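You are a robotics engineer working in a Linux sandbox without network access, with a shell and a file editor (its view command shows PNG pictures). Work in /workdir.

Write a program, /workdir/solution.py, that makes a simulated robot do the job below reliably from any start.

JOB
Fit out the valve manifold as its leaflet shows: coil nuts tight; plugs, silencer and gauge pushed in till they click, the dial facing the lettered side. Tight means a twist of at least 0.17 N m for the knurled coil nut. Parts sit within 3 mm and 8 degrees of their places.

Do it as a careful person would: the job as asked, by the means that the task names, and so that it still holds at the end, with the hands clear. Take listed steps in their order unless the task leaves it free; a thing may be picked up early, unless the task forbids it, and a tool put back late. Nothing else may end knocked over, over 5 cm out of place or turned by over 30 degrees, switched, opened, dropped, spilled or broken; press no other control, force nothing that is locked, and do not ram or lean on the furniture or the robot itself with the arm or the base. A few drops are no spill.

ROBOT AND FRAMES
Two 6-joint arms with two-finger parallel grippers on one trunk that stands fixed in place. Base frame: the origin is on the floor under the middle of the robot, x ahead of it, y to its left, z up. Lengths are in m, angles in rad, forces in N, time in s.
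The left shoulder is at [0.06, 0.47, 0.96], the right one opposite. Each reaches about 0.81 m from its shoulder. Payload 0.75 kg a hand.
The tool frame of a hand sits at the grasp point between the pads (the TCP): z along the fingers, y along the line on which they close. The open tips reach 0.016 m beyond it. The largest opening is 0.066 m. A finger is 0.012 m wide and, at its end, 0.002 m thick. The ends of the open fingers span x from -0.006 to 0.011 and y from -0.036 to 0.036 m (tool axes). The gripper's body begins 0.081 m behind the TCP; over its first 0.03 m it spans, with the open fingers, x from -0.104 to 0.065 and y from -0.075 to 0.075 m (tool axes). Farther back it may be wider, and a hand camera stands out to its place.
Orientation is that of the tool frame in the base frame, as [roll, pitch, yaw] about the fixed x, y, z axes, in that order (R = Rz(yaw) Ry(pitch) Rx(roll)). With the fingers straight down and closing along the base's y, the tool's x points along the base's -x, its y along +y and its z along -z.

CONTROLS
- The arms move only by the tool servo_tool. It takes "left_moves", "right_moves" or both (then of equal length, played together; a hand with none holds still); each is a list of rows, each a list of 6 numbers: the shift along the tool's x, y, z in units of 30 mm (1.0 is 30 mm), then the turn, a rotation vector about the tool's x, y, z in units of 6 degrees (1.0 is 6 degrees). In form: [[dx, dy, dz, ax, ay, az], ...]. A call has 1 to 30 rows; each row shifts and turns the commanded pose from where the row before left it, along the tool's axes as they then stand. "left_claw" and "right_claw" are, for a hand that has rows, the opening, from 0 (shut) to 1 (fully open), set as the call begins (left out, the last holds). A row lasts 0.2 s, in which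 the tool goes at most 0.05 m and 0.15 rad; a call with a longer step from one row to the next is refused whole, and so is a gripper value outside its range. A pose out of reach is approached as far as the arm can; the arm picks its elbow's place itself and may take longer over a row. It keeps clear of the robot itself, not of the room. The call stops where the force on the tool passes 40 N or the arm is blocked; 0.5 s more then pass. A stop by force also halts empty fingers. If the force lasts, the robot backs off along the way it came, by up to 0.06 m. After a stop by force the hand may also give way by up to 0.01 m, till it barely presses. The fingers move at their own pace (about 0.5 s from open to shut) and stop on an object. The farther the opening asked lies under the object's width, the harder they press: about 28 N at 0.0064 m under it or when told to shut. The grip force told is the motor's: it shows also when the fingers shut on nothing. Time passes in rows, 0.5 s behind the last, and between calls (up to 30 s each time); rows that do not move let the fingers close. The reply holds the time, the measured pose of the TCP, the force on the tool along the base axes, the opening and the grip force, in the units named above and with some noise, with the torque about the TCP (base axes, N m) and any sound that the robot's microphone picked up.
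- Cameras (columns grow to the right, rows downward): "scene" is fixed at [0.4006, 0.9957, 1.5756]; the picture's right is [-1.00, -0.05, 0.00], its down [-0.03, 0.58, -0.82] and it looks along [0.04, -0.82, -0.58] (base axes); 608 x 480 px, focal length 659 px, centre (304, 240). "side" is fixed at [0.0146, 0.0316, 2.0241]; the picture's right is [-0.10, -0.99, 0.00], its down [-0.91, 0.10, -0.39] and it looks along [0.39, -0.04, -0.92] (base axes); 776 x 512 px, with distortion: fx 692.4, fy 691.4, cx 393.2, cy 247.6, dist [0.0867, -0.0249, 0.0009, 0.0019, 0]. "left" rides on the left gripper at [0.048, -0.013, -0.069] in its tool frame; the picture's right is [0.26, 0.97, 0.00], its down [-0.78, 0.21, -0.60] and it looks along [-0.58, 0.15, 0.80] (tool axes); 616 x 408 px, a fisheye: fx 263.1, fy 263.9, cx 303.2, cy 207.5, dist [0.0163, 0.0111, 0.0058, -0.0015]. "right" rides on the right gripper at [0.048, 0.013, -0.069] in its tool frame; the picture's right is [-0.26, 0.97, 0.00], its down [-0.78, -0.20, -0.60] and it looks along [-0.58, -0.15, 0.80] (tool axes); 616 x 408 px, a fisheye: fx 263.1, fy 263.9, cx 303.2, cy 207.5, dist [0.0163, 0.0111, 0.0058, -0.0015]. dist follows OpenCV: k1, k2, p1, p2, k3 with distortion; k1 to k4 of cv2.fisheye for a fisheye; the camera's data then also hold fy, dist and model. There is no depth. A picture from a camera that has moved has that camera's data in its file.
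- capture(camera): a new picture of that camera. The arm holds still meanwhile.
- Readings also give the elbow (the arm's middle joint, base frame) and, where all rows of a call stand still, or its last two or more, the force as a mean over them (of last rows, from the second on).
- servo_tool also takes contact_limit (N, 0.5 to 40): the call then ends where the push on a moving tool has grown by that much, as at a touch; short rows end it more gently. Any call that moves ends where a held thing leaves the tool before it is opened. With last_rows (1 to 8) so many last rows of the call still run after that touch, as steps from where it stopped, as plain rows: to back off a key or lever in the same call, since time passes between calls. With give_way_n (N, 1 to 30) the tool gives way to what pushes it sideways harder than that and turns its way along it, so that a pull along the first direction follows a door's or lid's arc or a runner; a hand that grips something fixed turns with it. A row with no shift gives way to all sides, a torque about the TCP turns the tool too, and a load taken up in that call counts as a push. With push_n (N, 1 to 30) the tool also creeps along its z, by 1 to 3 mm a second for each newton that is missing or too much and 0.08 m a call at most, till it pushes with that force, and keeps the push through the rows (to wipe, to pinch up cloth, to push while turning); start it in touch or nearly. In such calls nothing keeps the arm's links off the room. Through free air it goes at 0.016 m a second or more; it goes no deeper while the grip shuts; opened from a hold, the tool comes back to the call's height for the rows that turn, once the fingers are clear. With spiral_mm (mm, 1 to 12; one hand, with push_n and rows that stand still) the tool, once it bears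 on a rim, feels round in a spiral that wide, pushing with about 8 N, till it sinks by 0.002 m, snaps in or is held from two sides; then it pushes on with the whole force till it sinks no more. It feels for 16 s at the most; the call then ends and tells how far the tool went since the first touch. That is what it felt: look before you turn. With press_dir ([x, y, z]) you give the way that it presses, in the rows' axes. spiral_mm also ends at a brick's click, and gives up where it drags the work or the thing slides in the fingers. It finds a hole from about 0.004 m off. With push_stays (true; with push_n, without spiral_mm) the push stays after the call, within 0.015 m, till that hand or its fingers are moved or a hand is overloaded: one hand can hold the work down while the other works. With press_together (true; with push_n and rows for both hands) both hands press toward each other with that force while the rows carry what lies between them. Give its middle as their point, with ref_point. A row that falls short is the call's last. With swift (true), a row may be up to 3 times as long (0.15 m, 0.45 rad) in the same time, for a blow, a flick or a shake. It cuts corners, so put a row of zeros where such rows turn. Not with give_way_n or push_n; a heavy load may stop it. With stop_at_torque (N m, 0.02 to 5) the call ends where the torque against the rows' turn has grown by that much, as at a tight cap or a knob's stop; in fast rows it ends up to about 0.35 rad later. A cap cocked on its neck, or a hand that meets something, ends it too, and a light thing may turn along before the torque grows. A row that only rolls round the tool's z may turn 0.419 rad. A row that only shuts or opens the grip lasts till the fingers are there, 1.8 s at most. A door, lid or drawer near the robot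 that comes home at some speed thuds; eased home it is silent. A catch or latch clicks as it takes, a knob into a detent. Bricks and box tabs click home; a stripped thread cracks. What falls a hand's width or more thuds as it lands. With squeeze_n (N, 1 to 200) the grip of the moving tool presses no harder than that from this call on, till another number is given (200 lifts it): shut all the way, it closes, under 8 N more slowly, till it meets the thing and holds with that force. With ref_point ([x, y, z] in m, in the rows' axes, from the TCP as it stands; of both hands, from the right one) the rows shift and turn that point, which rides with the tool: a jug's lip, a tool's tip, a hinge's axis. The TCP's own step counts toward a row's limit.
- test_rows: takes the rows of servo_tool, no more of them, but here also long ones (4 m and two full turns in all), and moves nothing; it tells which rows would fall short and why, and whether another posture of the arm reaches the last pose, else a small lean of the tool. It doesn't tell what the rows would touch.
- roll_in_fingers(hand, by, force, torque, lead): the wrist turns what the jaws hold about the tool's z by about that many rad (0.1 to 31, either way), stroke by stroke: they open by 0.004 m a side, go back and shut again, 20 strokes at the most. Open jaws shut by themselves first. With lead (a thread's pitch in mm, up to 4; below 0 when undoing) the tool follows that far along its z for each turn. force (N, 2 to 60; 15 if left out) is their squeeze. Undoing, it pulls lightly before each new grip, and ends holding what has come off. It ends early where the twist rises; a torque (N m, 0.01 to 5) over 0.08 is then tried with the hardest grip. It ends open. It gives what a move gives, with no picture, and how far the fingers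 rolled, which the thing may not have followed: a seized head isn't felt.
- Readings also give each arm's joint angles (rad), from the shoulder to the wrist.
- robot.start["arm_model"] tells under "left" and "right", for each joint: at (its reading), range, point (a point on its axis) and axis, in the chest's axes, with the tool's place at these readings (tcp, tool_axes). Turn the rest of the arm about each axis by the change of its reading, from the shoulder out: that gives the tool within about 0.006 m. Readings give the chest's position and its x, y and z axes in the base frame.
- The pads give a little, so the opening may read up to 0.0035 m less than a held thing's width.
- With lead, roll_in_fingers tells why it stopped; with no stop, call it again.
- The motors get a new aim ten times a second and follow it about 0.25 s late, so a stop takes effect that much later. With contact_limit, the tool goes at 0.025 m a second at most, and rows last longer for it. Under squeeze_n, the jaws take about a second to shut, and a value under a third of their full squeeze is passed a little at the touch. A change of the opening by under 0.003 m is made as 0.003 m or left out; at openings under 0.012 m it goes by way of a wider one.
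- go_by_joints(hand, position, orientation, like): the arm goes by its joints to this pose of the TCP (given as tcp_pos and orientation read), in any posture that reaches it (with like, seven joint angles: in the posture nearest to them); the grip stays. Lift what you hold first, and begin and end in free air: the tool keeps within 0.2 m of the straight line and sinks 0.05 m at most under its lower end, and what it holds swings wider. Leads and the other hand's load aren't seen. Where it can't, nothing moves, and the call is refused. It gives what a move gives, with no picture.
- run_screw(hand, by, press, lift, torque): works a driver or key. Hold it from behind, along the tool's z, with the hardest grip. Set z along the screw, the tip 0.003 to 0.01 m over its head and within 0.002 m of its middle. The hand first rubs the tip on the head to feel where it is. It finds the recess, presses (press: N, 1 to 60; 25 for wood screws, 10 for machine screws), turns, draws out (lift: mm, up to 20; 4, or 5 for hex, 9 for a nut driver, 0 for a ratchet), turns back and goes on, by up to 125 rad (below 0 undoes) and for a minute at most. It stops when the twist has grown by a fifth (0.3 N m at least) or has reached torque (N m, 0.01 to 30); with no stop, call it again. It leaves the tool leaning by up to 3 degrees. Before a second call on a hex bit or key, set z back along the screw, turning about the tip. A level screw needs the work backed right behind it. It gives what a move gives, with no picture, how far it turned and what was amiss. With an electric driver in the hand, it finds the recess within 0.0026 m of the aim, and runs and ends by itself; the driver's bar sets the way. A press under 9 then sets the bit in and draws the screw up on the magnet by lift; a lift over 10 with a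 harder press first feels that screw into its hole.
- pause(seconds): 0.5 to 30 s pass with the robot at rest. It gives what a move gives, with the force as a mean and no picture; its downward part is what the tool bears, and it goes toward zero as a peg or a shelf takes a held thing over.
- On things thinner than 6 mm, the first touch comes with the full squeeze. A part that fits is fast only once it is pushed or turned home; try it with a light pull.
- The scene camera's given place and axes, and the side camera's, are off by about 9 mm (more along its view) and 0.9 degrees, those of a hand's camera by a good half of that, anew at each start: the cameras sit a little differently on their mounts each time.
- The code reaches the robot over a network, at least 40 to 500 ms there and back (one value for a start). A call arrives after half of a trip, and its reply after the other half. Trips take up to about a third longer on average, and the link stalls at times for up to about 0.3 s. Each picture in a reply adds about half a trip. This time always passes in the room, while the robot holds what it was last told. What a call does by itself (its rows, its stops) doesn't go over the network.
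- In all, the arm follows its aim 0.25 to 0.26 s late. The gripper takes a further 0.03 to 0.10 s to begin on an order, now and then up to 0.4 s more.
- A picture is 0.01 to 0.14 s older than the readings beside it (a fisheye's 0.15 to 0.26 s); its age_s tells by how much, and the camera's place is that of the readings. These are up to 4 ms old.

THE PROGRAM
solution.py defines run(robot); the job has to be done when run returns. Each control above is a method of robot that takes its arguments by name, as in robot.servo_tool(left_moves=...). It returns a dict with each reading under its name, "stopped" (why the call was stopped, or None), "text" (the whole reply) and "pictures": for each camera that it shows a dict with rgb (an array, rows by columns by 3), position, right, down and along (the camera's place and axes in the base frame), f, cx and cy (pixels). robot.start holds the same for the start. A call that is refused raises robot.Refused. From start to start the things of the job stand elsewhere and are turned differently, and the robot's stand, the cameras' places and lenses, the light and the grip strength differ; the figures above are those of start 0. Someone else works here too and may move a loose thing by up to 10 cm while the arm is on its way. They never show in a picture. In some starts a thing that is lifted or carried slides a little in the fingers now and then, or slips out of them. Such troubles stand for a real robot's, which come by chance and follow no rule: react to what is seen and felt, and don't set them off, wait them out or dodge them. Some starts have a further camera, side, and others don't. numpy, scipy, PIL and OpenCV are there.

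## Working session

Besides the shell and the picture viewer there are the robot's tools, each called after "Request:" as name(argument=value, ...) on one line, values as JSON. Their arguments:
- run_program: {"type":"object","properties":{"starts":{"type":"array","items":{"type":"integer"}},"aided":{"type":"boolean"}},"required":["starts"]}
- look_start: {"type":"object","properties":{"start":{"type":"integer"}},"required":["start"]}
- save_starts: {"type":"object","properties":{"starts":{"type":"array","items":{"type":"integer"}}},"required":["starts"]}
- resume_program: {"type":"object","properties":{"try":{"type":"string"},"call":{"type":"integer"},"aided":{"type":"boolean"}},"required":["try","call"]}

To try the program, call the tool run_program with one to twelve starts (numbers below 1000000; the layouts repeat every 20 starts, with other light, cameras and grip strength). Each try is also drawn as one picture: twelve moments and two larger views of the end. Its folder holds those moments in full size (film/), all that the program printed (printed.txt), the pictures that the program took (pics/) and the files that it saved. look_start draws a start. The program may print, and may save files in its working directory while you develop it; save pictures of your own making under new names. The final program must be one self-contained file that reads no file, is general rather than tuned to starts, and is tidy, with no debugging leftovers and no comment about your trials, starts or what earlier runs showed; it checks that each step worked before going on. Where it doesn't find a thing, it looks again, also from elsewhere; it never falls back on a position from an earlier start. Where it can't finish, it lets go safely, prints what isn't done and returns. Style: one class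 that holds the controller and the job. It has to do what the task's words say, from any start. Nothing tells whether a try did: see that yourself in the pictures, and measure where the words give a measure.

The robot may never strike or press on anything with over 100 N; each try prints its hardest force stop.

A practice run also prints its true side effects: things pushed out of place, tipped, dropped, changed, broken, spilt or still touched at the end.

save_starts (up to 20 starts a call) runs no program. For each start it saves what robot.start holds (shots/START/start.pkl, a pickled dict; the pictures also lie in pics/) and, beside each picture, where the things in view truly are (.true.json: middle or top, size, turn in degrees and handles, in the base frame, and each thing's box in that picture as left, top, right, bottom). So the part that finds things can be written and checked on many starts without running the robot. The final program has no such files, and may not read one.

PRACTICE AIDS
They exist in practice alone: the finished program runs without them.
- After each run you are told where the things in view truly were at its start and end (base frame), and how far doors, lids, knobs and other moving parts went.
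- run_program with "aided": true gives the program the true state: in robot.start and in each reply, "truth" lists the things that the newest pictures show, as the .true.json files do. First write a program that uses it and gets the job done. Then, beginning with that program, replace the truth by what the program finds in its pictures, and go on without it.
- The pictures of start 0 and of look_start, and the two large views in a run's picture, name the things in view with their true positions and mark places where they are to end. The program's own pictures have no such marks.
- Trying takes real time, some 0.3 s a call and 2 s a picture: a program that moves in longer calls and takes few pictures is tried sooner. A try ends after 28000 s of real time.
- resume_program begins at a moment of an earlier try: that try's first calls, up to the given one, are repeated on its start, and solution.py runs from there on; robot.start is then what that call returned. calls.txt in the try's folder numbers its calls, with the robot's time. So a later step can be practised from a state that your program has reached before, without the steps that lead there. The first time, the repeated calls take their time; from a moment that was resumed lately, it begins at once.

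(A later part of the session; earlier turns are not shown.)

Request:
run_program(starts=[1,2,4,6,9,16,23,27,31,40,58,62])

```text
start 1: the program ran to its end; ended at 1248 s after 510 calls; force stops 0; side effects: none; picture: runs/039_start1/film.png
truly, at the start (base frame, m): solenoid coil middle [0.572, 0.267, 0.766], turned -20.0 degrees; solenoid coil middle [0.577, 0.193, 0.766], turned -98.0 degrees; solenoid coil middle [0.571, 0.121, 0.766], turned -170.0 degrees; knurled coil nut middle [0.49, 0.26, 0.755], turned -90.0 degrees; knurled coil nut middle [0.49, 0.194, 0.755], turned -90.0 degrees; knurled coil nut middle [0.49, 0.128, 0.755], turned -90.0 degrees; pressure gauge middle [0.59, -0.21, 0.787], turned -90.0 degrees; blanking plug middle [0.52, -0.21, 0.772], turned -90.0 degrees; blanking plug middle [0.52, -0.29, 0.772], turned -90.0 degrees; bronze silencer middle [0.59, -0.29, 0.78], turned -90.0 degrees; valve manifold middle [0.55, -0.03, 0.79], turned -90.0 degrees; valve kit board middle [0.52, -0.03, 0.754], turned -90.0 degrees
truly, at the end (base frame, m): solenoid coil middle [0.453, -0.011, 0.806], turned -89.0 degrees; solenoid coil middle [0.454, -0.067, 0.806], turned -89.0 degrees; solenoid coil middle [0.455, -0.123, 0.806], turned -88.0 degrees; knurled coil nut middle [0.447, -0.067, 0.832], turned -144.0 degrees; knurled coil nut middle [0.408, 0.314, 0.752], turned 90.0 degrees; knurled coil nut middle [0.448, -0.123, 0.832], turned 26.0 degrees; pressure gauge middle [0.394, -0.002, 0.82], turned -89.0 degrees; blanking plug middle [0.395, -0.05, 0.805], turned -74.0 degrees; blanking plug middle [0.395, -0.092, 0.805], turned -58.0 degrees; bronze silencer middle [0.396, -0.134, 0.813], turned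 -87.0 degrees; sliding jaw middle [0.61, 0.478, 0.751], turned 92.0 degrees; fixed jaw middle [0.61, 0.542, 0.751], turned 92.0 degrees; clamping knob middle [0.697, 0.458, 0.758], turned -90.0 degrees; valve manifold middle [0.425, -0.067, 0.79], turned -89.0 degrees; aluminium billet middle [0.701, 0.54, 0.757], turned 2.0 degrees

start 2: the program ran to its end; ended at 1352 s after 563 calls; force stops 1, the hardest at 40 N; side effects: none; picture: runs/039_start2/film.png
truly, at the start (base frame, m): solenoid coil middle [0.572, 0.267, 0.766], turned -20.0 degrees; solenoid coil middle [0.577, 0.193, 0.766], turned -98.0 degrees; solenoid coil middle [0.571, 0.121, 0.766], turned -170.0 degrees; knurled coil nut middle [0.49, 0.26, 0.755], turned -90.0 degrees; knurled coil nut middle [0.49, 0.194, 0.755], turned -90.0 degrees; knurled coil nut middle [0.49, 0.128, 0.755], turned -90.0 degrees; pressure gauge middle [0.59, -0.21, 0.787], turned -90.0 degrees; blanking plug middle [0.52, -0.21, 0.772], turned -90.0 degrees; blanking plug middle [0.52, -0.29, 0.772], turned -90.0 degrees; bronze silencer middle [0.59, -0.29, 0.78], turned -90.0 degrees; valve kit board middle [0.52, -0.03, 0.754], turned -90.0 degrees; valve manifold middle [0.55, -0.03, 0.79], turned -90.0 degrees
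truly, at the end (base frame, m): solenoid coil middle [0.458, -0.003, 0.806], turned -90.0 degrees; solenoid coil middle [0.458, -0.059, 0.806], turned -88.0 degrees; solenoid coil middle [0.459, -0.116, 0.806], turned -89.0 degrees; knurled coil nut middle [0.451, -0.004, 0.832], turned -121.0 degrees; knurled coil nut middle [0.487, 0.221, 0.755], turned 93.0 degrees; knurled coil nut middle [0.452, -0.116, 0.832], turned 4.0 degrees; pressure gauge middle [0.399, 0.006, 0.82], turned -89.0 degrees; blanking plug middle [0.399, -0.042, 0.805], turned -62.0 degrees; blanking plug middle [0.4, -0.084, 0.805], turned 94.0 degrees; bronze silencer middle [0.439, -0.255, 0.757], turned -61.0 degrees; clamping knob middle [0.697, 0.458, 0.758], turned -90.0 degrees; valve manifold middle [0.43, -0.06, 0.79], turned -89.0 degrees; aluminium billet middle [0.701, 0.54, 0.757], turned 2.0 degrees

start 4: the program ran to its end; ended at 1402 s after 574 calls; force stops 0; side effects: none; picture: runs/039_start4/film.png
truly, at the start (base frame, m): solenoid coil middle [0.572, 0.267, 0.766], turned -20.0 degrees; solenoid coil middle [0.577, 0.193, 0.766], turned -98.0 degrees; solenoid coil middle [0.571, 0.121, 0.766], turned -170.0 degrees; knurled coil nut middle [0.49, 0.26, 0.755], turned -90.0 degrees; knurled coil nut middle [0.49, 0.194, 0.755], turned -90.0 degrees; knurled coil nut middle [0.49, 0.128, 0.755], turned -90.0 degrees; pressure gauge middle [0.59, -0.21, 0.787], turned -90.0 degrees; blanking plug middle [0.52, -0.21, 0.772], turned -90.0 degrees; blanking plug middle [0.52, -0.29, 0.772], turned -90.0 degrees; bronze silencer middle [0.59, -0.29, 0.78], turned -90.0 degrees; valve kit board middle [0.52, -0.03, 0.754], turned -90.0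 degrees; valve manifold middle [0.55, -0.03, 0.79], turned -90.0 degrees; leaflet middle [0.812, -0.202, 0.873], turned -84.0 degrees
truly, at the end (base frame, m): solenoid coil middle [0.456, -0.006, 0.806], turned -89.0 degrees; solenoid coil middle [0.457, -0.062, 0.806], turned -89.0 degrees; solenoid coil middle [0.457, -0.118, 0.806], turned -89.0 degrees; knurled coil nut middle [0.449, -0.006, 0.832], turned -121.0 degrees; knurled coil nut middle [0.45, -0.062, 0.832], turned -30.0 degrees; knurled coil nut middle [0.45, -0.118, 0.832], turned 24.0 degrees; pressure gauge middle [0.537, -0.031, 0.759], turned 68.0 degrees; blanking plug middle [0.437, -0.227, 0.756], turned 120.0 degrees; blanking plug middle [0.52, -0.291, 0.772], turned -90.0 degrees; bronze silencer middle [0.398, -0.128, 0.813], turned -69.0 degrees; sliding jaw middle [0.61, 0.478, 0.751], turned 92.0 degrees; fixed jaw middle [0.61, 0.542, 0.751], turned 92.0 degrees; clamping knob middle [0.697, 0.458, 0.758], turned -90.0 degrees; valve manifold middle [0.428, -0.062, 0.79], turned -90.0 degrees; aluminium billet middle [0.701, 0.54, 0.757], turned 2.0 degrees

start 6: the program ran to its end; ended at 2097 s after 618 calls; force stops 0; side effects: none; picture: runs/039_start6/film.png
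truly, at the start (base frame, m): solenoid coil middle [0.572, 0.267, 0.766], turned -20.0 degrees; solenoid coil middle [0.577, 0.193, 0.766], turned -98.0 degrees; solenoid coil middle [0.571, 0.121, 0.766], turned -170.0 degrees; knurled coil nut middle [0.49, 0.26, 0.755], turned -90.0 degrees; knurled coil nut middle [0.49, 0.194, 0.755], turned -90.0 degrees; knurled coil nut middle [0.49, 0.128, 0.755], turned -90.0 degrees; pressure gauge middle [0.59, -0.21, 0.787], turned -90.0 degrees; blanking plug middle [0.52, -0.21, 0.772], turned -90.0 degrees; blanking plug middle [0.52, -0.29, 0.772], turned -90.0 degrees; bronze silencer middle [0.59, -0.29, 0.78], turned -90.0 degrees; valve manifold middle [0.55, -0.03, 0.79], turned -90.0 degrees; valve kit board middle [0.52, -0.03, 0.754], turned -90.0 degrees
truly, at the end (base frame, m): solenoid coil middle [0.448, -0.009, 0.806], turned -92.0 degrees; solenoid coil middle [0.448, -0.065, 0.806], turned -89.0 degrees; solenoid coil middle [0.447, -0.121, 0.806], turned -89.0 degrees; knurled coil nut middle [0.441, -0.009, 0.832], turned -131.0 degrees; knurled coil nut middle [0.441, -0.065, 0.832], turned -28.0 degrees; knurled coil nut middle [0.484, 0.059, 0.755], turned -42.0 degrees; pressure gauge middle [0.454, -0.27, 0.759], turned 127.0 degrees; blanking plug middle [0.402, -0.198, 0.756], turned 96.0 degrees; blanking plug middle [0.388, -0.088, 0.805], turned -59.0 degrees; bronze silencer middle [0.388, -0.13, 0.813], turned -165.0 degrees; sliding jaw middle [0.61, 0.478, 0.751], turned 92.0 degrees; fixed jaw middle [0.61, 0.542, 0.751], turned 92.0 degrees; clamping knob middle [0.697, 0.458, 0.758], turned -90.0 degrees; valve manifold middle [0.419, -0.065, 0.79], turned -91.0 degrees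; aluminium billet middle [0.701, 0.54, 0.757], turned 2.0 degrees

start 9: the program ran to its end; ended at 1567 s after 644 calls; force stops 0; side effects: none; picture: runs/039_start9/film.png
truly, at the start (base frame, m): solenoid coil middle [0.572, 0.267, 0.766], turned -20.0 degrees; solenoid coil middle [0.577, 0.193, 0.766], turned -98.0 degrees; solenoid coil middle [0.571, 0.121, 0.766], turned -170.0 degrees; knurled coil nut middle [0.49, 0.26, 0.755], turned -90.0 degrees; knurled coil nut middle [0.49, 0.194, 0.755], turned -90.0 degrees; knurled coil nut middle [0.49, 0.128, 0.755], turned -90.0 degrees; pressure gauge middle [0.59, -0.21, 0.787], turned -90.0 degrees; blanking plug middle [0.52, -0.21, 0.772], turned -90.0 degrees; blanking plug middle [0.52, -0.29, 0.772], turned -90.0 degrees; bronze silencer middle [0.59, -0.29, 0.78], turned -90.0 degrees; valve kit board middle [0.52, -0.03, 0.754], turned -90.0 degrees; valve manifold middle [0.55, -0.03, 0.79], turned -90.0 degrees
truly, at the end (base frame, m): solenoid coil middle [0.456, 0.003, 0.806], turned -89.0 degrees; solenoid coil middle [0.456, -0.054, 0.806], turned -91.0 degrees; solenoid coil middle [0.411, 0.279, 0.766], turned 89.0 degrees; knurled coil nut middle [0.449, 0.003, 0.832], turned -112.0 degrees; knurled coil nut middle [0.449, -0.053, 0.832], turned -18.0 degrees; knurled coil nut middle [0.449, -0.109, 0.832], turned 45.0 degrees; pressure gauge middle [0.471, 0.127, 0.759], turned -52.0 degrees; blanking plug middle [0.397, -0.035, 0.805], turned -123.0 degrees; blanking plug middle [0.397, -0.077, 0.805], turned -77.0 degrees; bronze silencer middle [0.397, -0.119, 0.813], turned -92.0 degrees; sliding jaw middle [0.61, 0.478, 0.751], turned 92.0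 degrees; fixed jaw middle [0.61, 0.542, 0.751], turned 92.0 degrees; clamping knob middle [0.697, 0.458, 0.758], turned -90.0 degrees; valve manifold middle [0.427, -0.053, 0.79], turned -90.0 degrees; aluminium billet middle [0.701, 0.54, 0.757], turned 2.0 degrees

start 16: the program ran to its end; ended at 0 s after 0 calls; force stops 0; side effects: none; picture: runs/039_start16/film.png
truly, at the start (base frame, m): solenoid coil middle [0.572, 0.267, 0.766], turned -20.0 degrees; solenoid coil middle [0.577, 0.193, 0.766], turned -98.0 degrees; solenoid coil middle [0.571, 0.121, 0.766], turned -170.0 degrees; knurled coil nut middle [0.49, 0.26, 0.755], turned -90.0 degrees; knurled coil nut middle [0.49, 0.194, 0.755], turned -90.0 degrees; knurled coil nut middle [0.49, 0.128, 0.755], turned -90.0 degrees; pressure gauge middle [0.59, -0.21, 0.787], turned -90.0 degrees; blanking plug middle [0.52, -0.21, 0.772], turned -90.0 degrees; blanking plug middle [0.52, -0.29, 0.772], turned -90.0 degrees; bronze silencer middle [0.59, -0.29, 0.78], turned -90.0 degrees; valve kit board middle [0.52, -0.03, 0.754], turned -90.0 degrees; valve manifold middle [0.55, -0.03, 0.79], turned -90.0 degrees
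truly, at the end (base frame, m): solenoid coil middle [0.572, 0.267, 0.766], turned -20.0 degrees; solenoid coil middle [0.577, 0.193, 0.766], turned -98.0 degrees; solenoid coil middle [0.571, 0.121, 0.766], turned -170.0 degrees; knurled coil nut middle [0.49, 0.26, 0.755], turned -90.0 degrees; knurled coil nut middle [0.49, 0.194, 0.755], turned -90.0 degrees; knurled coil nut middle [0.49, 0.128, 0.755], turned -90.0 degrees; pressure gauge middle [0.59, -0.21, 0.787], turned -90.0 degrees; blanking plug middle [0.52, -0.21, 0.772], turned -90.0 degrees; blanking plug middle [0.52, -0.29, 0.772], turned -90.0 degrees; bronze silencer middle [0.59, -0.29, 0.78], turned -90.0 degrees; valve kit board middle [0.52, -0.03, 0.754], turned -90.0 degrees; valve manifold middle [0.55, -0.03, 0.79], turned -90.0 degrees

start 23: the program ran to its end; ended at 2329 s after 953 calls; force stops 2, the hardest at 44 N; side effects: none; picture: runs/039_start23/film.png
truly, at the start (base frame, m): solenoid coil middle [0.572, 0.267, 0.766], turned -20.0 degrees; solenoid coil middle [0.577, 0.193, 0.766], turned -98.0 degrees; solenoid coil middle [0.571, 0.121, 0.766], turned -170.0 degrees; knurled coil nut middle [0.49, 0.26, 0.755], turned -90.0 degrees; knurled coil nut middle [0.49, 0.194, 0.755], turned -90.0 degrees; knurled coil nut middle [0.49, 0.128, 0.755], turned -90.0 degrees; pressure gauge middle [0.59, -0.21, 0.787], turned -90.0 degrees; blanking plug middle [0.52, -0.21, 0.772], turned -90.0 degrees; blanking plug middle [0.52, -0.29, 0.772], turned -90.0 degrees; bronze silencer middle [0.59, -0.29, 0.78], turned -90.0 degrees; valve kit board middle [0.52, -0.03, 0.754], turned -90.0 degrees; valve manifold middle [0.55, -0.03, 0.79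], turned -90.0 degrees
truly, at the end (base frame, m): solenoid coil middle [0.456, 0.001, 0.806], turned -88.0 degrees; solenoid coil middle [0.457, -0.112, 0.806], turned -90.0 degrees; solenoid coil middle [0.444, 0.273, 0.763], turned 111.0 degrees; knurled coil nut middle [0.45, -0.112, 0.832], turned -114.0 degrees; knurled coil nut middle [0.45, -0.056, 0.832], turned 177.0 degrees; knurled coil nut middle [0.494, -0.111, 0.755], turned 46.0 degrees; pressure gauge middle [0.397, 0.01, 0.82], turned -90.0 degrees; blanking plug middle [0.465, -0.253, 0.756], turned 120.0 degrees; blanking plug middle [0.52, -0.29, 0.772], turned -90.0 degrees; bronze silencer middle [-0.111, -0.187, 0.055], turned -74.0 degrees; sliding jaw middle [0.61, 0.478, 0.751], turned 92.0 degrees; fixed jaw middle [0.61, 0.542, 0.751], turned 92.0 degrees; clamping knob middle [0.697, 0.458, 0.758], turned -90.0 degrees; aluminium billet middle [0.701, 0.54, 0.757], turned 2.0 degrees; valve manifold middle [0.428, -0.056, 0.79], turned -90.0 degrees

start 27: the program ran to its end; ended at 1127 s after 480 calls; force stops 0; side effects: none; picture: runs/039_start27/film.png
truly, at the start (base frame, m): solenoid coil middle [0.572, 0.267, 0.766], turned -20.0 degrees; solenoid coil middle [0.577, 0.193, 0.766], turned -98.0 degrees; solenoid coil middle [0.571, 0.121, 0.766], turned -170.0 degrees; knurled coil nut middle [0.49, 0.26, 0.755], turned -90.0 degrees; knurled coil nut middle [0.49, 0.194, 0.755], turned -90.0 degrees; knurled coil nut middle [0.49, 0.128, 0.755], turned -90.0 degrees; pressure gauge middle [0.59, -0.21, 0.787], turned -90.0 degrees; blanking plug middle [0.52, -0.21, 0.772], turned -90.0 degrees; blanking plug middle [0.52, -0.29, 0.772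], turned -90.0 degrees; bronze silencer middle [0.59, -0.29, 0.78], turned -90.0 degrees; valve kit board middle [0.52, -0.03, 0.754], turned -90.0 degrees; valve manifold middle [0.55, -0.03, 0.79], turned -90.0 degrees
truly, at the end (base frame, m): solenoid coil middle [0.452, -0.007, 0.806], turned -89.0 degrees; solenoid coil middle [0.453, -0.063, 0.806], turned -89.0 degrees; solenoid coil middle [0.455, -0.119, 0.806], turned -89.0 degrees; knurled coil nut middle [0.445, -0.007, 0.832], turned -127.0 degrees; knurled coil nut middle [0.447, -0.063, 0.832], turned -22.0 degrees; knurled coil nut middle [0.448, -0.119, 0.832], turned 23.0 degrees; pressure gauge middle [0.393, 0.002, 0.82], turned -89.0 degrees; blanking plug middle [0.394, -0.046, 0.805], turned -20.0 degrees; blanking plug middle [0.395, -0.088, 0.805], turned -60.0 degrees; bronze silencer middle [0.396, -0.13, 0.813], turned -73.0 degrees; sliding jaw middle [0.61, 0.478, 0.751], turned 92.0 degrees; fixed jaw middle [0.61, 0.542, 0.751], turned 92.0 degrees; clamping knob middle [0.697, 0.458, 0.758], turned -90.0 degrees; valve manifold middle [0.425, -0.064, 0.79], turned -89.0 degrees; aluminium billet middle [0.701, 0.54, 0.757], turned 2.0 degrees

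start 31: the program ran to its end; ended at 1176 s after 500 calls; force stops 0; side effects: none; picture: runs/039_start31/film.png
truly, at the start (base frame, m): solenoid coil middle [0.572, 0.267, 0.766], turned -20.0 degrees; solenoid coil middle [0.577, 0.193, 0.766], turned -98.0 degrees; solenoid coil middle [0.571, 0.121, 0.766], turned -170.0 degrees; knurled coil nut middle [0.49, 0.26, 0.755], turned -90.0 degrees; knurled coil nut middle [0.49, 0.194, 0.755], turned -90.0 degrees; knurled coil nut middle [0.49, 0.128, 0.755], turned -90.0 degrees; pressure gauge middle [0.59, -0.21, 0.787], turned -90.0 degrees; blanking plug middle [0.52, -0.21, 0.772], turned -90.0 degrees; blanking plug middle [0.52, -0.29, 0.772], turned -90.0 degrees; bronze silencer middle [0.59, -0.29, 0.78], turned -90.0 degrees; valve kit board middle [0.52, -0.03, 0.754], turned -90.0 degrees; valve manifold middle [0.55, -0.03, 0.79], turned -90.0 degrees; fixed jaw middle [0.61, 0.898, 0.751], turned -92.0 degrees; fixed jaw middle [0.61, 0.542, 0.751], turned 92.0 degrees
truly, at the end (base frame, m): solenoid coil middle [0.452, -0.006, 0.806], turned -87.0 degrees; solenoid coil middle [0.454, -0.063, 0.806], turned -89.0 degrees; solenoid coil middle [0.455, -0.118, 0.806], turned -88.0 degrees; knurled coil nut middle [0.447, -0.062, 0.832], turned -109.0 degrees; knurled coil nut middle [0.438, 0.27, 0.76], turned 60.0 degrees; knurled coil nut middle [0.449, -0.118, 0.832], turned 24.0 degrees; pressure gauge middle [0.394, 0.002, 0.82], turned -88.0 degrees; blanking plug middle [0.395, -0.046, 0.805], turned -59.0 degrees; blanking plug middle [0.396, -0.088, 0.805], turned -72.0 degrees; bronze silencer middle [0.397, -0.13, 0.813], turned -74.0 degrees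; sliding jaw middle [0.61, 0.478, 0.751], turned 92.0 degrees; fixed jaw middle [0.61, 0.542, 0.751], turned 92.0 degrees; clamping knob middle [0.697, 0.458, 0.758], turned -90.0 degrees; valve manifold middle [0.425, -0.063, 0.79], turned -89.0 degrees; aluminium billet middle [0.701, 0.54, 0.757], turned 2.0 degrees

start 40: the program ran to its end; ended at 1647 s after 749 calls; force stops 0; side effects: vm silencer on the floor; picture: runs/039_start40/film.png
truly, at the start (base frame, m): solenoid coil middle [0.572, 0.267, 0.766], turned -20.0 degrees; solenoid coil middle [0.577, 0.193, 0.766], turned -98.0 degrees; solenoid coil middle [0.571, 0.121, 0.766], turned -170.0 degrees; knurled coil nut middle [0.49, 0.26, 0.755], turned -90.0 degrees; knurled coil nut middle [0.49, 0.194, 0.755], turned -90.0 degrees; knurled coil nut middle [0.49, 0.128, 0.755], turned -90.0 degrees; pressure gauge middle [0.59, -0.21, 0.787], turned -90.0 degrees; blanking plug middle [0.52, -0.21, 0.772], turned -90.0 degrees; blanking plug middle [0.52, -0.29, 0.772], turned -90.0 degrees; bronze silencer middle [0.59, -0.29, 0.78], turned -90.0 degrees; valve manifold middle [0.55, -0.03, 0.79], turned -90.0 degrees; valve kit board middle [0.52, -0.03, 0.754], turned -90.0 degrees
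truly, at the end (base frame, m): solenoid coil middle [0.456, 0.0, 0.806], turned -89.0 degrees; solenoid coil middle [0.457, -0.056, 0.806], turned -89.0 degrees; solenoid coil middle [0.457, -0.111, 0.806], turned -89.0 degrees; knurled coil nut middle [0.449, 0.001, 0.832], turned -103.0 degrees; knurled coil nut middle [0.45, -0.055, 0.832], turned -10.0 degrees; knurled coil nut middle [0.45, -0.111, 0.832], turned 29.0 degrees; pressure gauge middle [0.397, 0.01, 0.82], turned -90.0 degrees; blanking plug middle [0.397, -0.038, 0.805], turned -75.0 degrees; blanking plug middle [0.335, -0.045, 0.748], turned -73.0 degrees; bronze silencer middle [0.612, -0.599, 0.009], turned -145.0 degrees; sliding jaw middle [0.61, 0.478, 0.751], turned 92.0 degrees; fixed jaw middle [0.61, 0.542, 0.751], turned 92.0 degrees; clamping knob middle [0.697, 0.458, 0.758], turned -90.0 degrees; valve manifold middle [0.428, -0.056, 0.79], turned -89.0 degrees; aluminium billet middle [0.701, 0.54, 0.757], turned 2.0 degrees

start 58: the program ran to its end; ended at 1253 s after 554 calls; force stops 1, the hardest at 40 N; side effects: none; picture: runs/039_start58/film.png
truly, at the start (base frame, m): solenoid coil middle [0.572, 0.267, 0.766], turned -20.0 degrees; solenoid coil middle [0.577, 0.193, 0.766], turned -98.0 degrees; solenoid coil middle [0.571, 0.121, 0.766], turned -170.0 degrees; knurled coil nut middle [0.49, 0.26, 0.755], turned -90.0 degrees; knurled coil nut middle [0.49, 0.194, 0.755], turned -90.0 degrees; knurled coil nut middle [0.49, 0.128, 0.755], turned -90.0 degrees; pressure gauge middle [0.59, -0.21, 0.787], turned -90.0 degrees; blanking plug middle [0.52, -0.21, 0.772], turned -90.0 degrees; blanking plug middle [0.52, -0.29, 0.772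], turned -90.0 degrees; bronze silencer middle [0.59, -0.29, 0.78], turned -90.0 degrees; fixed jaw middle [0.61, 0.898, 0.751], turned -92.0 degrees
truly, at the end (base frame, m): solenoid coil middle [0.45, -0.011, 0.806], turned -89.0 degrees; solenoid coil middle [0.453, -0.123, 0.806], turned -89.0 degrees; solenoid coil middle [0.452, -0.067, 0.806], turned -89.0 degrees; knurled coil nut middle [0.444, -0.011, 0.832], turned -129.0 degrees; knurled coil nut middle [0.445, -0.067, 0.832], turned -3.0 degrees; knurled coil nut middle [0.446, -0.123, 0.832], turned 25.0 degrees; pressure gauge middle [0.391, -0.002, 0.82], turned -89.0 degrees; blanking plug middle [0.392, -0.05, 0.805], turned -75.0 degrees; blanking plug middle [0.081, 0.143, 0.054], turned -144.0 degrees; bronze silencer middle [0.394, -0.134, 0.813], turned -72.0 degrees; sliding jaw middle [0.61, 0.478, 0.751], turned 92.0 degrees; fixed jaw middle [0.61, 0.542, 0.751], turned 92.0 degrees; clamping knob middle [0.697, 0.458, 0.758], turned -90.0 degrees; valve manifold middle [0.423, -0.067, 0.79], turned -89.0 degrees; aluminium billet middle [0.701, 0.54, 0.757], turned 2.0 degrees

start 62: the program ran to its end; ended at 1530 s after 646 calls; force stops 0; side effects: vm silencer on the floor; picture: runs/039_start62/film.png
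truly, at the start (base frame, m): solenoid coil middle [0.572, 0.267, 0.766], turned -20.0 degrees; solenoid coil middle [0.577, 0.193, 0.766], turned -98.0 degrees; solenoid coil middle [0.571, 0.121, 0.766], turned -170.0 degrees; knurled coil nut middle [0.49, 0.26, 0.755], turned -90.0 degrees; knurled coil nut middle [0.49, 0.194, 0.755], turned -90.0 degrees; knurled coil nut middle [0.49, 0.128, 0.755], turned -90.0 degrees; pressure gauge middle [0.59, -0.21, 0.787], turned -90.0 degrees; blanking plug middle [0.52, -0.21, 0.772], turned -90.0 degrees; blanking plug middle [0.52, -0.29, 0.772], turned -90.0 degrees; bronze silencer middle [0.59, -0.29, 0.78], turned -90.0 degrees; valve kit board middle [0.52, -0.03, 0.754], turned -90.0 degrees; valve manifold middle [0.55, -0.03, 0.79], turned -90.0 degrees
truly, at the end (base frame, m): solenoid coil middle [0.46, -0.007, 0.806], turned -90.0 degrees; solenoid coil middle [0.46, -0.062, 0.806], turned -88.0 degrees; solenoid coil middle [0.46, -0.118, 0.806], turned -90.0 degrees; knurled coil nut middle [0.453, -0.062, 0.832], turned -120.0 degrees; knurled coil nut middle [0.444, 0.277, 0.76], turned 60.0 degrees; knurled coil nut middle [0.454, -0.118, 0.832], turned 17.0 degrees; pressure gauge middle [0.401, 0.003, 0.82], turned -91.0 degrees; blanking plug middle [0.401, -0.045, 0.805], turned -60.0 degrees; blanking plug middle [0.401, -0.087, 0.805], turned -77.0 degrees; bronze silencer middle [0.609, -0.561, 0.009], turned 80.0 degrees; sliding jaw middle [0.61, 0.478, 0.751], turned 92.0 degrees; fixed jaw middle [0.61, 0.542, 0.751], turned 92.0 degrees; clamping knob middle [0.697, 0.458, 0.758], turned -90.0 degrees; valve manifold middle [0.431, -0.063, 0.79], turned -90.0 degrees; aluminium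 billet middle [0.701, 0.54, 0.757], turned 2.0 degrees
```

```bash
cd /workdir/dev; for d in /workdir/runs/039*; do echo "== $(basename $d)"; grep -n "^DROP\|^FAILED\|ROUGH\|^fitting\|^putting\|^clearing\|^survey\|^finding\|Given\|Error\|heard: [^s]" $d/dbg.txt | sed 's/ #\([0-9]*\)\[\([0-9]*\).*heard/ #\1 heard/; s/fitting the [a-zA-Z0-9 ]*: //; s/plan False ROUGH.*/ROUGH/; s/the [a-z ]* slipped out of the fingers/slip/; s/FAILED.*/FAILED/; s/\.//g; s/  */ /g' | awk -F: '{k=$2; if(k==p){n++} else {if(n)printf " x%d",n+1; n=0; printf " | %s:%s",$1,k}; p=k} END{print ""}' | sed 's/ | [0-9]*:slip//g'; done
```

```text
== 039_start1
 | 356:DROP coil nut 1 [458 149 885] | 357: #178 heard | 462:the coil nut isn't on its thread | 538:the coil nut isn't where it was x6 | 589:FAILED | 768:DROP plug 0 [ 527 -286 831] | 837:DROP silencer 0 [ 597 -278 838]
== 039_start16
 | 1:finding the manifold x3 | 4:Given up | 5:clearing the hands x3 | 8:Given up
== 039_start2
 | 206:DROP coil 2 [430 106 869] | 361:DROP coil nut 0 [482 196 806] | 388:the coil nut isn't where it was x6 | 439:FAILED | 452:the fingers didn't get round the coil nut | 466:DROP coil nut 0 [488 258 810] | 648:DROP plug 0 [ 513 -216 833] | 746:DROP plug 0 [ 517 -291 833] | 896:DROP silencer 0 [ 585 -288 837] | 938:the silencer isn't where it was x3 | 1009:DROP silencer 1 [ 463 -203 890] | 1010: #524 heard | 1041:ROUGH | 1058:FAILED
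== 039_start23
 | 163:DROP coil 0 [565 133 819] | 197:DROP coil 0 [570 136 819] x2 | 312:the coil isn't where it was | 408:FAILED | 413:the coil isn't where it was | 463:DROP coil nut 2 [429 43 904] | 496:DROP coil nut 2 [423 45 900] | 635:the left arm was stopped x2 | 723:the coil nut lies where the hand can't take it x8 | 772:FAILED | 862:DROP plug 0 [ 514 -213 835] | 984:FAILED x2 | 1127:DROP silencer 1 [ 485 -203 886] | 1128: #694 heard | 1181:no silencer is to be seen x6 | 1399:FAILED | 1411:DROP gauge 0 [ 587 -212 853]
== 039_start27
 | 159:DROP coil 0 [574 132 823] | 193:DROP coil 0 [578 132 824] | 658:DROP plug 0 [ 524 -217 833] | 694:DROP plug 0 [ 518 -244 836]
== 039_start31
 | 280:DROP coil nut 0 [485 128 812] | 390:DROP coil nut 0 [487 194 810] x3 | 653:FAILED
== 039_start4
 | 348:DROP coil nut 0 [491 197 810] | 612:DROP plug 2 [395 -41 879] | 640:ROUGH | 643:the plug isn't where it was | 735:FAILED x2 | 912:DROP gauge 1 [488 -97 888] | 946:the gauge lies where the hand can't take it x6 | 1065:FAILED
== 039_start40
 | 491:the coil nut isn't on its thread | 674:DROP plug 2 [400 -79 877] | 675: #364 heard | 715:no plug is to be seen x6 | 857:FAILED | 869:DROP silencer 0 [ 590 -290 835] | 871: #547 heard | 873: #548 heard | 926:no silencer is to be seen x6 | 1209:FAILED
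== 039_start58
 | 152:the coil isn't where it was | 699:DROP plug 1 [ 443 -160 886] | 700: #387 heard x2 | 781:ROUGH | 790: #428 heard | 814:no plug is to be seen x3 | 868:FAILED | 921:DROP gauge 2 [389 -2 891]
== 039_start6
 | 194:DROP coil 1 [520 167 886] | 195: #84 heard | 238:DROP coil 0 [567 126 819] | 344:DROP coil nut 1 [441 65 888] | 367:the coil nut lies where the hand can't take it x6 | 410:FAILED | 651:DROP plug 2 [399 -41 876] | 682:ROUGH | 689:the plug isn't where it was | 704:ROUGH | 711:the plug isn't where it was | 726:ROUGH | 733:the plug isn't where it was | 746:ROUGH | 783:DROP plug 0 [ 422 -233 815] | 803:FAILED | 849:DROP silencer 1 [ 438 -159 887] | 850: #467 heard | 913:DROP gauge 0 [ 598 -203 849] | 969:the gauge isn't where it was | 988:ROUGH | 1188:the gauge isn't where it was x3 | 1237:FAILED
== 039_start62
 | 199:DROP coil 0 [569 192 820] | 268:DROP coil 0 [563 258 820] | 409:the coil nut isn't where it was | 498:DROP coil nut 1 [460 196 886] | 616:FAILED | 752:DROP plug 2 [397 -87 876] | 790:DROP silencer 0 [ 587 -291 837] | 792: #442 heard | 854:no silencer is to be seen x6 | 1167:FAILED
== 039_start9
 | 204:the coil lies the other way up | 215:the coil isn't where it was x4 | 262:FAILED | 435:DROP coil nut 1 [450 136 889] | 692:DROP plug 2 [401 -35 875] | 726:DROP plug 0 [405 -38 879] | 755:ROUGH | 922:DROP silencer 1 [ 475 -191 888] | 923: #515 heard | 990:DROP gauge 0 [ 582 -210 851] | 1025:ROUGH | 1058:the gauge isn't where it was | 1149:DROP gauge 2 [401 10 897] | 1178:ROUGH | 1186:the gauge isn't where it was | 1201:the gauge lies where the hand can't take it | 1202:FAILED
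```

```bash
cd /workdir/runs; cat 039_start16/dbg.txt | head; v(){ sed -n "$2p" 039_start$1/dbg.txt | grep -v "^absorb\|manifold sup\|^spot.* 0\.[0-6][0-9]* [0-9.]* [0-9]*$\|pick miss" | cut -c1-${3:-135} | sed 's/  */ /g; s/ Tz [-0-9.]*//'; echo ----; }; v 2 361,398; v 9 196,224; v 1 425,470 110
```

```text
finding the manifold: the manifold is not to be seen
finding the manifold: the manifold is not to be seen
finding the manifold: the manifold is not to be seen
Given up: finding the manifold doesn't succeed
clearing the hands: a place is out of the left arm's reach
clearing the hands: a place is out of the left arm's reach
clearing the hands: a place is out of the left arm's reach
Given up: clearing the hands doesn't succeed
Not done: coil 1
Not done: coil 2
DROP coil nut 0 [482. 196. 806.]
 #180[399] l servo 2 claw=0.51 p [482.5 196.1 806.1] F [-11 8 0] w 33.8 g 0 
 #181[401] l servo 4 claw=0.00 p [482.3 195.4 806.1] F [-4 4 2] w 0.0 g 26 
fitting the coil nut 2: the coil nut slipped out of the fingers
 #182[402] l servo 2 claw=0.24 p [482.5 195.5 806. ] F [-5 3 1] w 16.0 g 0 
 #183[404] l servo 5 p [483.5 195.2 849.4] F [ 1 -1 -6] w 16.0 g 0 
fit051 seated coil nut sup 0.0 0 [426.94 106. 831.4 ] [11.84 -0.03 -0.79]
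SEATED coil nut 2 [-0.01 -0.02 9. 12. 0. -0. ]
 #185[410] l servo 21 claw=1.00 p [355.8 157.7 896.8] F [ 8 -7 -2] w 66.1 g 0 
fit053 seated coil nut sup 0.04 0.16 123 [422.12 100.15 835.13] [ 9.97 -13.3 -0.71]
SEATED coil nut 2 [ -4.23 -4.71 10.05 10.33 -13.08 0.17]
 #187[415] l servo 10 claw=1.00 p [330.2 115.4 916.2] F [-4 10 0] w 66.1 g 0 
fit055 seated coil nut sup 0.14 0.25 159 [426.93 105.01 834.81] [-0.31 35.01 -0.97]
SEATED coil nut 2 [ 0.18 -0.02 10.19 -0.3 35.16 -0.05]
 #189[420] l servo 10 claw=1.00 p [405. 243.3 936.2] F [ 9 -7 -2] w 66.1 g 0 
 #191[427] l servo 9 claw=1.00 p [484.1 234. 820.8] F [ 2 -2 4] w 66.1 g 0 
fit056 coil nut sup 0.8 0.99 132 [484.07 233.36 742.07] [0.47 4.68 0.27]
spot coil nut [484.07 233.36 742.07] 4.71 0.8 0.99 132
plan False 193.7 [ 0. 0. -0. 0. -0. 0.] [0.49 0.23 0.76]
 #193[447] l servo 20 claw=0.58 p [480.8 233.6 791.8] F [ 2 -2 4] w 38.0 g 0 
fit057 coil nut sup 0.53 0.99 165 [483.8 232.73 757.87] [-141.47 -110.1 3.76]
fitting the coil nut 2: the coil nut isn't where it was
 #195[450] l servo 2 claw=0.82 p [480.3 234.1 790.6] F [ 2 -1 4] w 54.0 g 0 
 #196[451] l servo 5 p [483. 234.4 833.6] F [ 0 1 -6] w 54.0 g 0 
 #197[456] l servo 16 claw=1.00 p [406.5 277.5 937.8] F [10 -4 1] w 66.1 g 0 
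 #199[465] l servo 9 claw=1.00 p [477.4 232.8 818.1] F [ 2 -1 5] w 66.1 g 0 
fit058 coil nut sup 0.84 1.0 131 [484.4 233.31 741.69] [1.12 5.33 2.33]
spot coil nut [484.4 233.31 741.69] 5.44 0.84 1.0 131
plan False 193.85 [ 0. 0. -0. 0. -0. 0.] [0.49 0.23 0.76]
 #201[488] l servo 20 claw=0.58 p [487.3 231.7 794.4] F [ 3 -3 4] w 38.0 g 0 
fit059 coil nut sup 0.55 0.99 167 [483.84 232.77 757.72] [-140.1 -111.61 5.39]
fitting the coil nut 2: the coil nut isn't where it was
----
 #88[207] l servo 9 p [403.9 278.7 782.4] F [-1 2 10] w 29.2 g 32 
 at [-1.53 0.93 1.85]
 #89[209] l servo 2 claw=0.68 p [404. 278.6 782.5] F [-1 0 0] w 45.2 g 0 
 #90[211] l servo 5 p [404.2 278.8 821.4] F [-1 0 -7] w 45.2 g 0 
plan True 4.18 [0. 0. 0.03 0. 3.14 0. ] [0.4 0.28 0.75]
 #91[219] l servo 30 claw=0.66 p [400.4 280.2 886.3] F [11 -5 -1] w 45.2 g 0 
 #92[220] l servo 4 claw=0.66 p [399.6 278. 817.8] F [ 3 -1 4] w 45.2 g 0 
fit024 coil sup 0.85 0.73 174 [403.5 279.11 747.47] [ 0.07 0.38 -0.89]
fitting the coil 1: the coil lies the other way up
 #94[223] l servo 2 claw=0.93 p [399.5 278.4 817.6] F [-2 1 1] w 61.4 g 0 
 #95[225] l servo 5 p [401.7 278.6 862.9] F [-1 -1 -8] w 61.4 g 0 
plan False 135.13 [-0.01 0. 0.01 -0. 0.7 0. ] [0.4 0.28 0.78]
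 #96[236] l servo 30 claw=0.66 p [396.9 279.9 887.3] F [ 6 -7 -5] w 43.3 g 0 
 #97[239] l servo 11 claw=0.66 p [396.2 278.5 820.2] F [0 0 3] w 43.3 g 0 
fit025 coil sup 0.73 0.52 182 [401.97 280.05 784.77] [-179.83 1.46 0.6 ]
 #99[243] l servo 12 p [395.2 280.1 774. ] F [-6 4 6] w 43.3 g 0 
fit026 coil sup 0.51 0.39 180 [402.1 280.3 784.07] [179.94 -1.11 -0.11]
fitting the coil 1: the coil isn't where it was
 #101[246] l servo 2 claw=0.90 p [395.6 279.6 774.2] F [ 1 -2 1] w 59.3 g 0 
 #102[248] l servo 5 p [397.9 280.5 817.8] F [ 5 -7 -7] w 59.3 g 0 
 #103[255] l servo 30 claw=1.00 p [325.8 324.1 933. ] F [ 8 -5 -1] w 66.0 g 0 
 #104[256] l servo 2 claw=1.00 p [322.9 325.6 935. ] F [ 8 -6 -2] w 66.0 g 0 
 #106[271] l servo 8 claw=1.00 p [401.7 278.2 844.9] F [ 2 -2 4] w 66.0 g 0 
fit027 coil sup 0.88 0.9 171 [402.55 278.68 785.28] [179.97 -0.87 0.46]
spot coil [402.55 278.68 785.28] 179.71 0.88 0.9 171
plan False 135.3 [-0.01 0. 0.01 -0. 0.7 0. ] [0.4 0.28 0.79]
 #108[291] l servo 30 claw=0.66 p [395.7 279.5 834.3] F [ 0 -1 4] w 43.0 g 0 
----
 #216[492] l servo 2 p [425.8 102.1 848.8] F [ 2 -1 2] w 22.0 g 32 
 #217[494] l servo 2 claw=0.58 p [425.5 102.4 848.7] F [-1 1 0] w 38.0 g 0 
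 #218[498] l servo 15 p [424.2 103.8 848.2] F [-2 2 2] w 38.0 g 0 
 #219[499] l servo 2 p [423.6 104.8 840.1] F [ 11 -11 0] w 38.0 g 0 
 #220[500] l servo 3 p [426.8 100.1 844.1] F [-2 1 -6] w 38.0 g 0 
 #221[501] l servo 2 claw=0.00 p [426.6 99.7 844.3] F [ 4 -6 2] w 22.9 g 33 
 #222[505] l servo 15 stop_at_torque=0.15 p [427.5 101.4 843.1] F [-4 6 -1] w 22.0 g 33 
 #223[507] l servo 2 claw=0.58 p [427.5 100.4 843.4] F [-5 5 -2] w 38.0 g 0 
 #224[510] l servo 15 p [427.9 99.6 844.8] F [ 3 -3 -1] w 38.0 g 0 
 #225[512] l servo 2 claw=0.00 p [426.8 99.1 844.7] F [-6 5 -1] w 22.6 g 33 
 #226[516] l servo 15 stop_at_torque=0.15 p [429.3 99.7 844.1] F [-5 7 -4] w 22.0 g 34 
 #227[518] l servo 2 claw=0.58 p [428.7 100.2 844.4] F [-6 6 -2] w 38.0 g 0 
 #228[521] l servo 15 p [428.8 99.7 844.8] F [-1 1 -1] w 38.0 g 0 
 #229[523] l servo 2 claw=0.00 p [427.7 98.6 845.1] F [-10 9 -1] w 22.6 g 33 
 #230[527] l servo 15 stop_at_torque=0.15 p [429.5 100.4 843.9] F [-4 7 -3] w 22.3 g 33 
 #231[528] l servo 2 claw=0.58 p [428.9 100.4 844.1] F [-1 0 -1] w 38.3 g 0 
 #232[532] l servo 15 p [428.7 99.7 845.1] F [ 0 0 -1] w 38.3 g 0 
 #233[534] l servo 2 claw=0.00 p [427.6 98.8 845.3] F [-8 8 0] w 22.0 g 33 
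 #234[537] l servo 15 stop_at_torque=0.15 p [428. 100.7 844.2] F [-5 5 -1] w 22.0 g 33 
 #235[539] l servo 2 claw=0.58 p [427.9 100.2 844.4] F [-3 3 -2] w 38.0 g 0 
 #236[542] l servo 15 p [428.4 100.1 845. ] F [-2 1 -1] w 38.0 g 0 
 #237[544] l servo 2 claw=0.00 p [427.1 98.9 845. ] F [ 6 -7 0] w 22.6 g 33 
 #238[548] l servo 15 stop_at_torque=0.15 p [427.7 100.8 844.1] F [ 4 -4 0] w 22.0 g 33 
 #239[549] l servo 2 claw=0.58 p [427.6 100.3 844.3] F [-2 2 -2] w 38.0 g 0 
 #240[553] l servo 15 p [428.3 100.1 844.5] F [ 3 -2 -1] w 38.0 g 0 
 #241[554] l servo 2 claw=0.00 p [427.1 99.1 844.5] F [ 1 -2 0] w 23.2 g 33 
 #242[558] l servo 15 stop_at_torque=0.15 p [426.2 101.4 843.7] F [-3 1 0] w 22.0 g 33 
 #243[559] l servo 2 claw=0.58 p [428.2 99.9 843.7] F [ 5 -5 0] w 38.0 g 0 
 #244[562] l servo 15 p [427.7 100.1 844.6] F [-4 4 -1] w 38.0 g 0 
 #245[563] l servo 2 claw=0.00 p [426.9 99.4 844.8] F [-4 4 0] w 23.2 g 33 
 #246[566] l servo 15 stop_at_torque=0.15 p [415.2 99.1 844.2] F [-3 2 3] w 16.2 g 33 stopped in r
 #247[567] l servo 2 claw=0.58 p [416. 97.9 844.2] F [ 4 -5 1] w 38.0 g 0 
 #248[569] l servo 5 p [413.1 81.1 849. ] F [ 7 -18 -3] w 37.7 g 0 
 #249[571] l servo 8 p [417.4 95.4 848.2] F [ 14 -31 -10] w 37.4 g 0 
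 #250[572] l servo 4 p [433. 113.6 847.9] F [-4 -4 3] w 38.9 g 3 
 #251[574] l servo 5 p [430.7 110. 846.1] F [-1 2 4] w 38.0 g 0 
 #252[575] l servo 2 claw=0.00 p [427.1 106.2 846.1] F [ 2 -5 0] w 18.6 g 33 
fitting the coil nut 2: the coil nut isn't on its thread
 #253[576] l servo 2 claw=0.52 p [429.3 109.7 845.3] F [ 4 -6 0] w 34.8 g 0 
 #254[578] l servo 2 p [428.9 109.1 845.3] F [ 8 -8 1] w 34.8 g 0 
 #255[579] l servo 5 p [427.7 110.1 888.8] F [ 0 2 -6] w 34.8 g 0 
fit067 seated coil nut sup 0.92 0.96 132 [422.52 114.36 823.3 ] [-0.49 0.27 -2.93]
SEATED coil nut 2 [ 0.18 0.34 -0.37 -0.46 0.42 -2.9 ]
----
```

View /workdir/runs/039_start16/film.png

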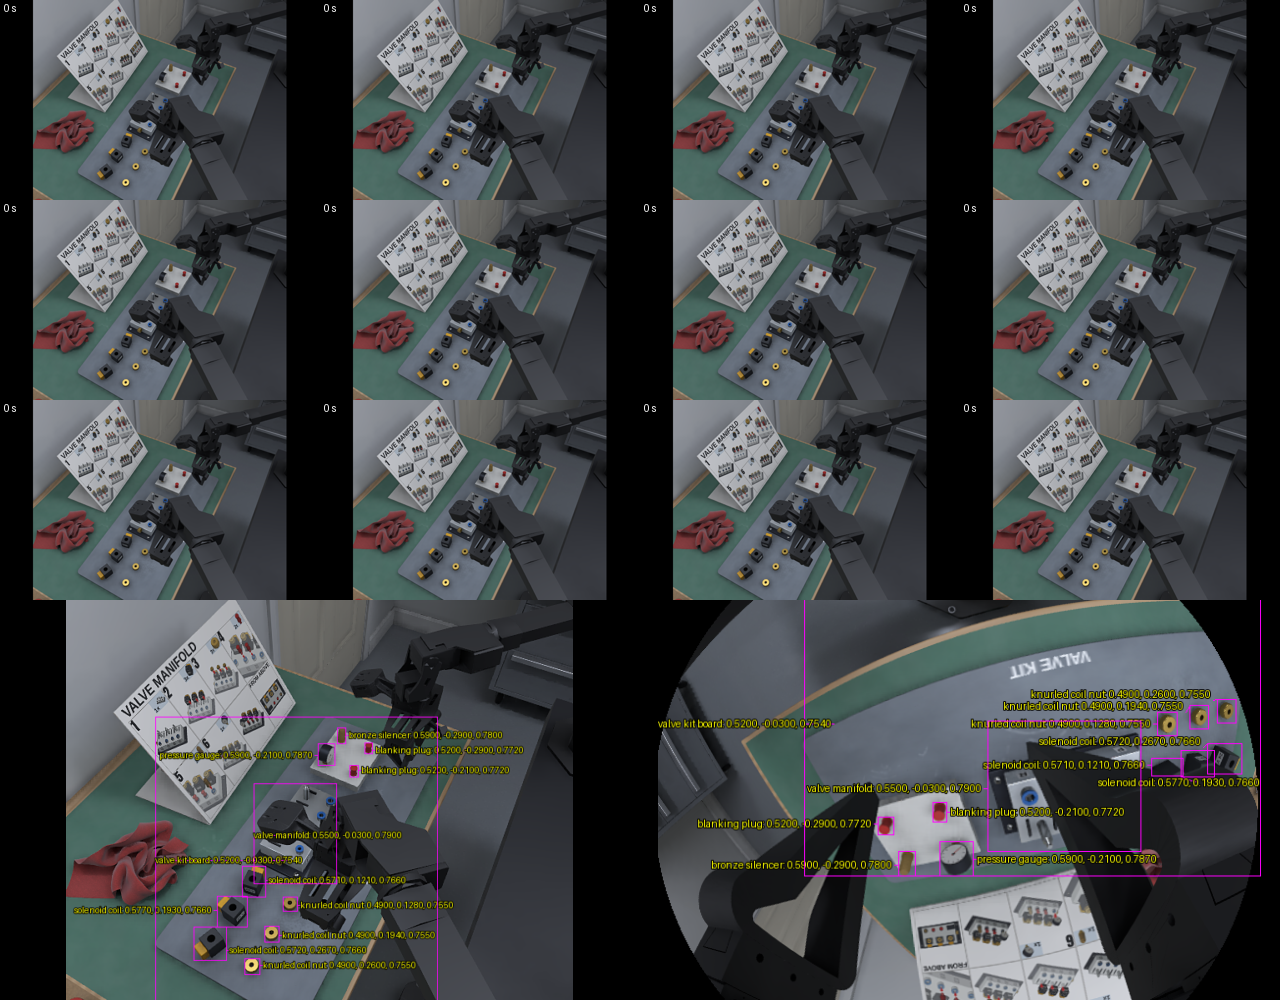

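```bash
cd /workdir/dev; ls; cat mk.sh; wc -l geo.py vis.py det.py kin.py ctl.py dbg.py job1.py job2.py tail.py rec.py xt.py xd.py
```

```text
a10.py
a2.py
a3.py
a4.py
a5.py
a6.py
a7.py
a8.py
a9.py
armerr.pkl
armerr.py
armerr2.py
b.py
b2.py
ba0.py
core.py
ctl.py
dbg.py
det.py
devtools.py
drop.py
e1.py
e2.py
e3.py
e4.py
ed.py
explib.py
fing0.py
fing1.py
fitm.py
fitp.py
fitp_left.pkl
fitp_right.pkl
geo.py
job1.py
job2.py
kin.py
m0.pkl
mk.sh
mont.py
old
pb.sh
rec.py
res.sh
sh.sh
sum.sh
t1.py
t10.py
t11.py
t12.py
t13.py
t14.py
t2.py
t3.py
t4.py
t5.py
t6.py
t7.py
t8.py
t9.py
tau.pkl
tr.sh
vis.py
x1.py
x2.py
x3.py
x4.py
x5.py
xd.py
xh.py
xp.py
xt.py
zoom.py
cd /workdir/dev; cat geo.py vis.py det.py kin.py > core.py
if [ -n "$1" ]; then cat core.py ctl.py dbg.py "$@" rec.py > ../solution.py; fi
  278 geo.py
  206 vis.py
  186 det.py
   79 kin.py
  250 ctl.py
   49 dbg.py
  137 job1.py
  570 job2.py
   20 rec.py
    4 xt.py
   41 xd.py
 1820 totalwc: tail.py: No such file or directory
```

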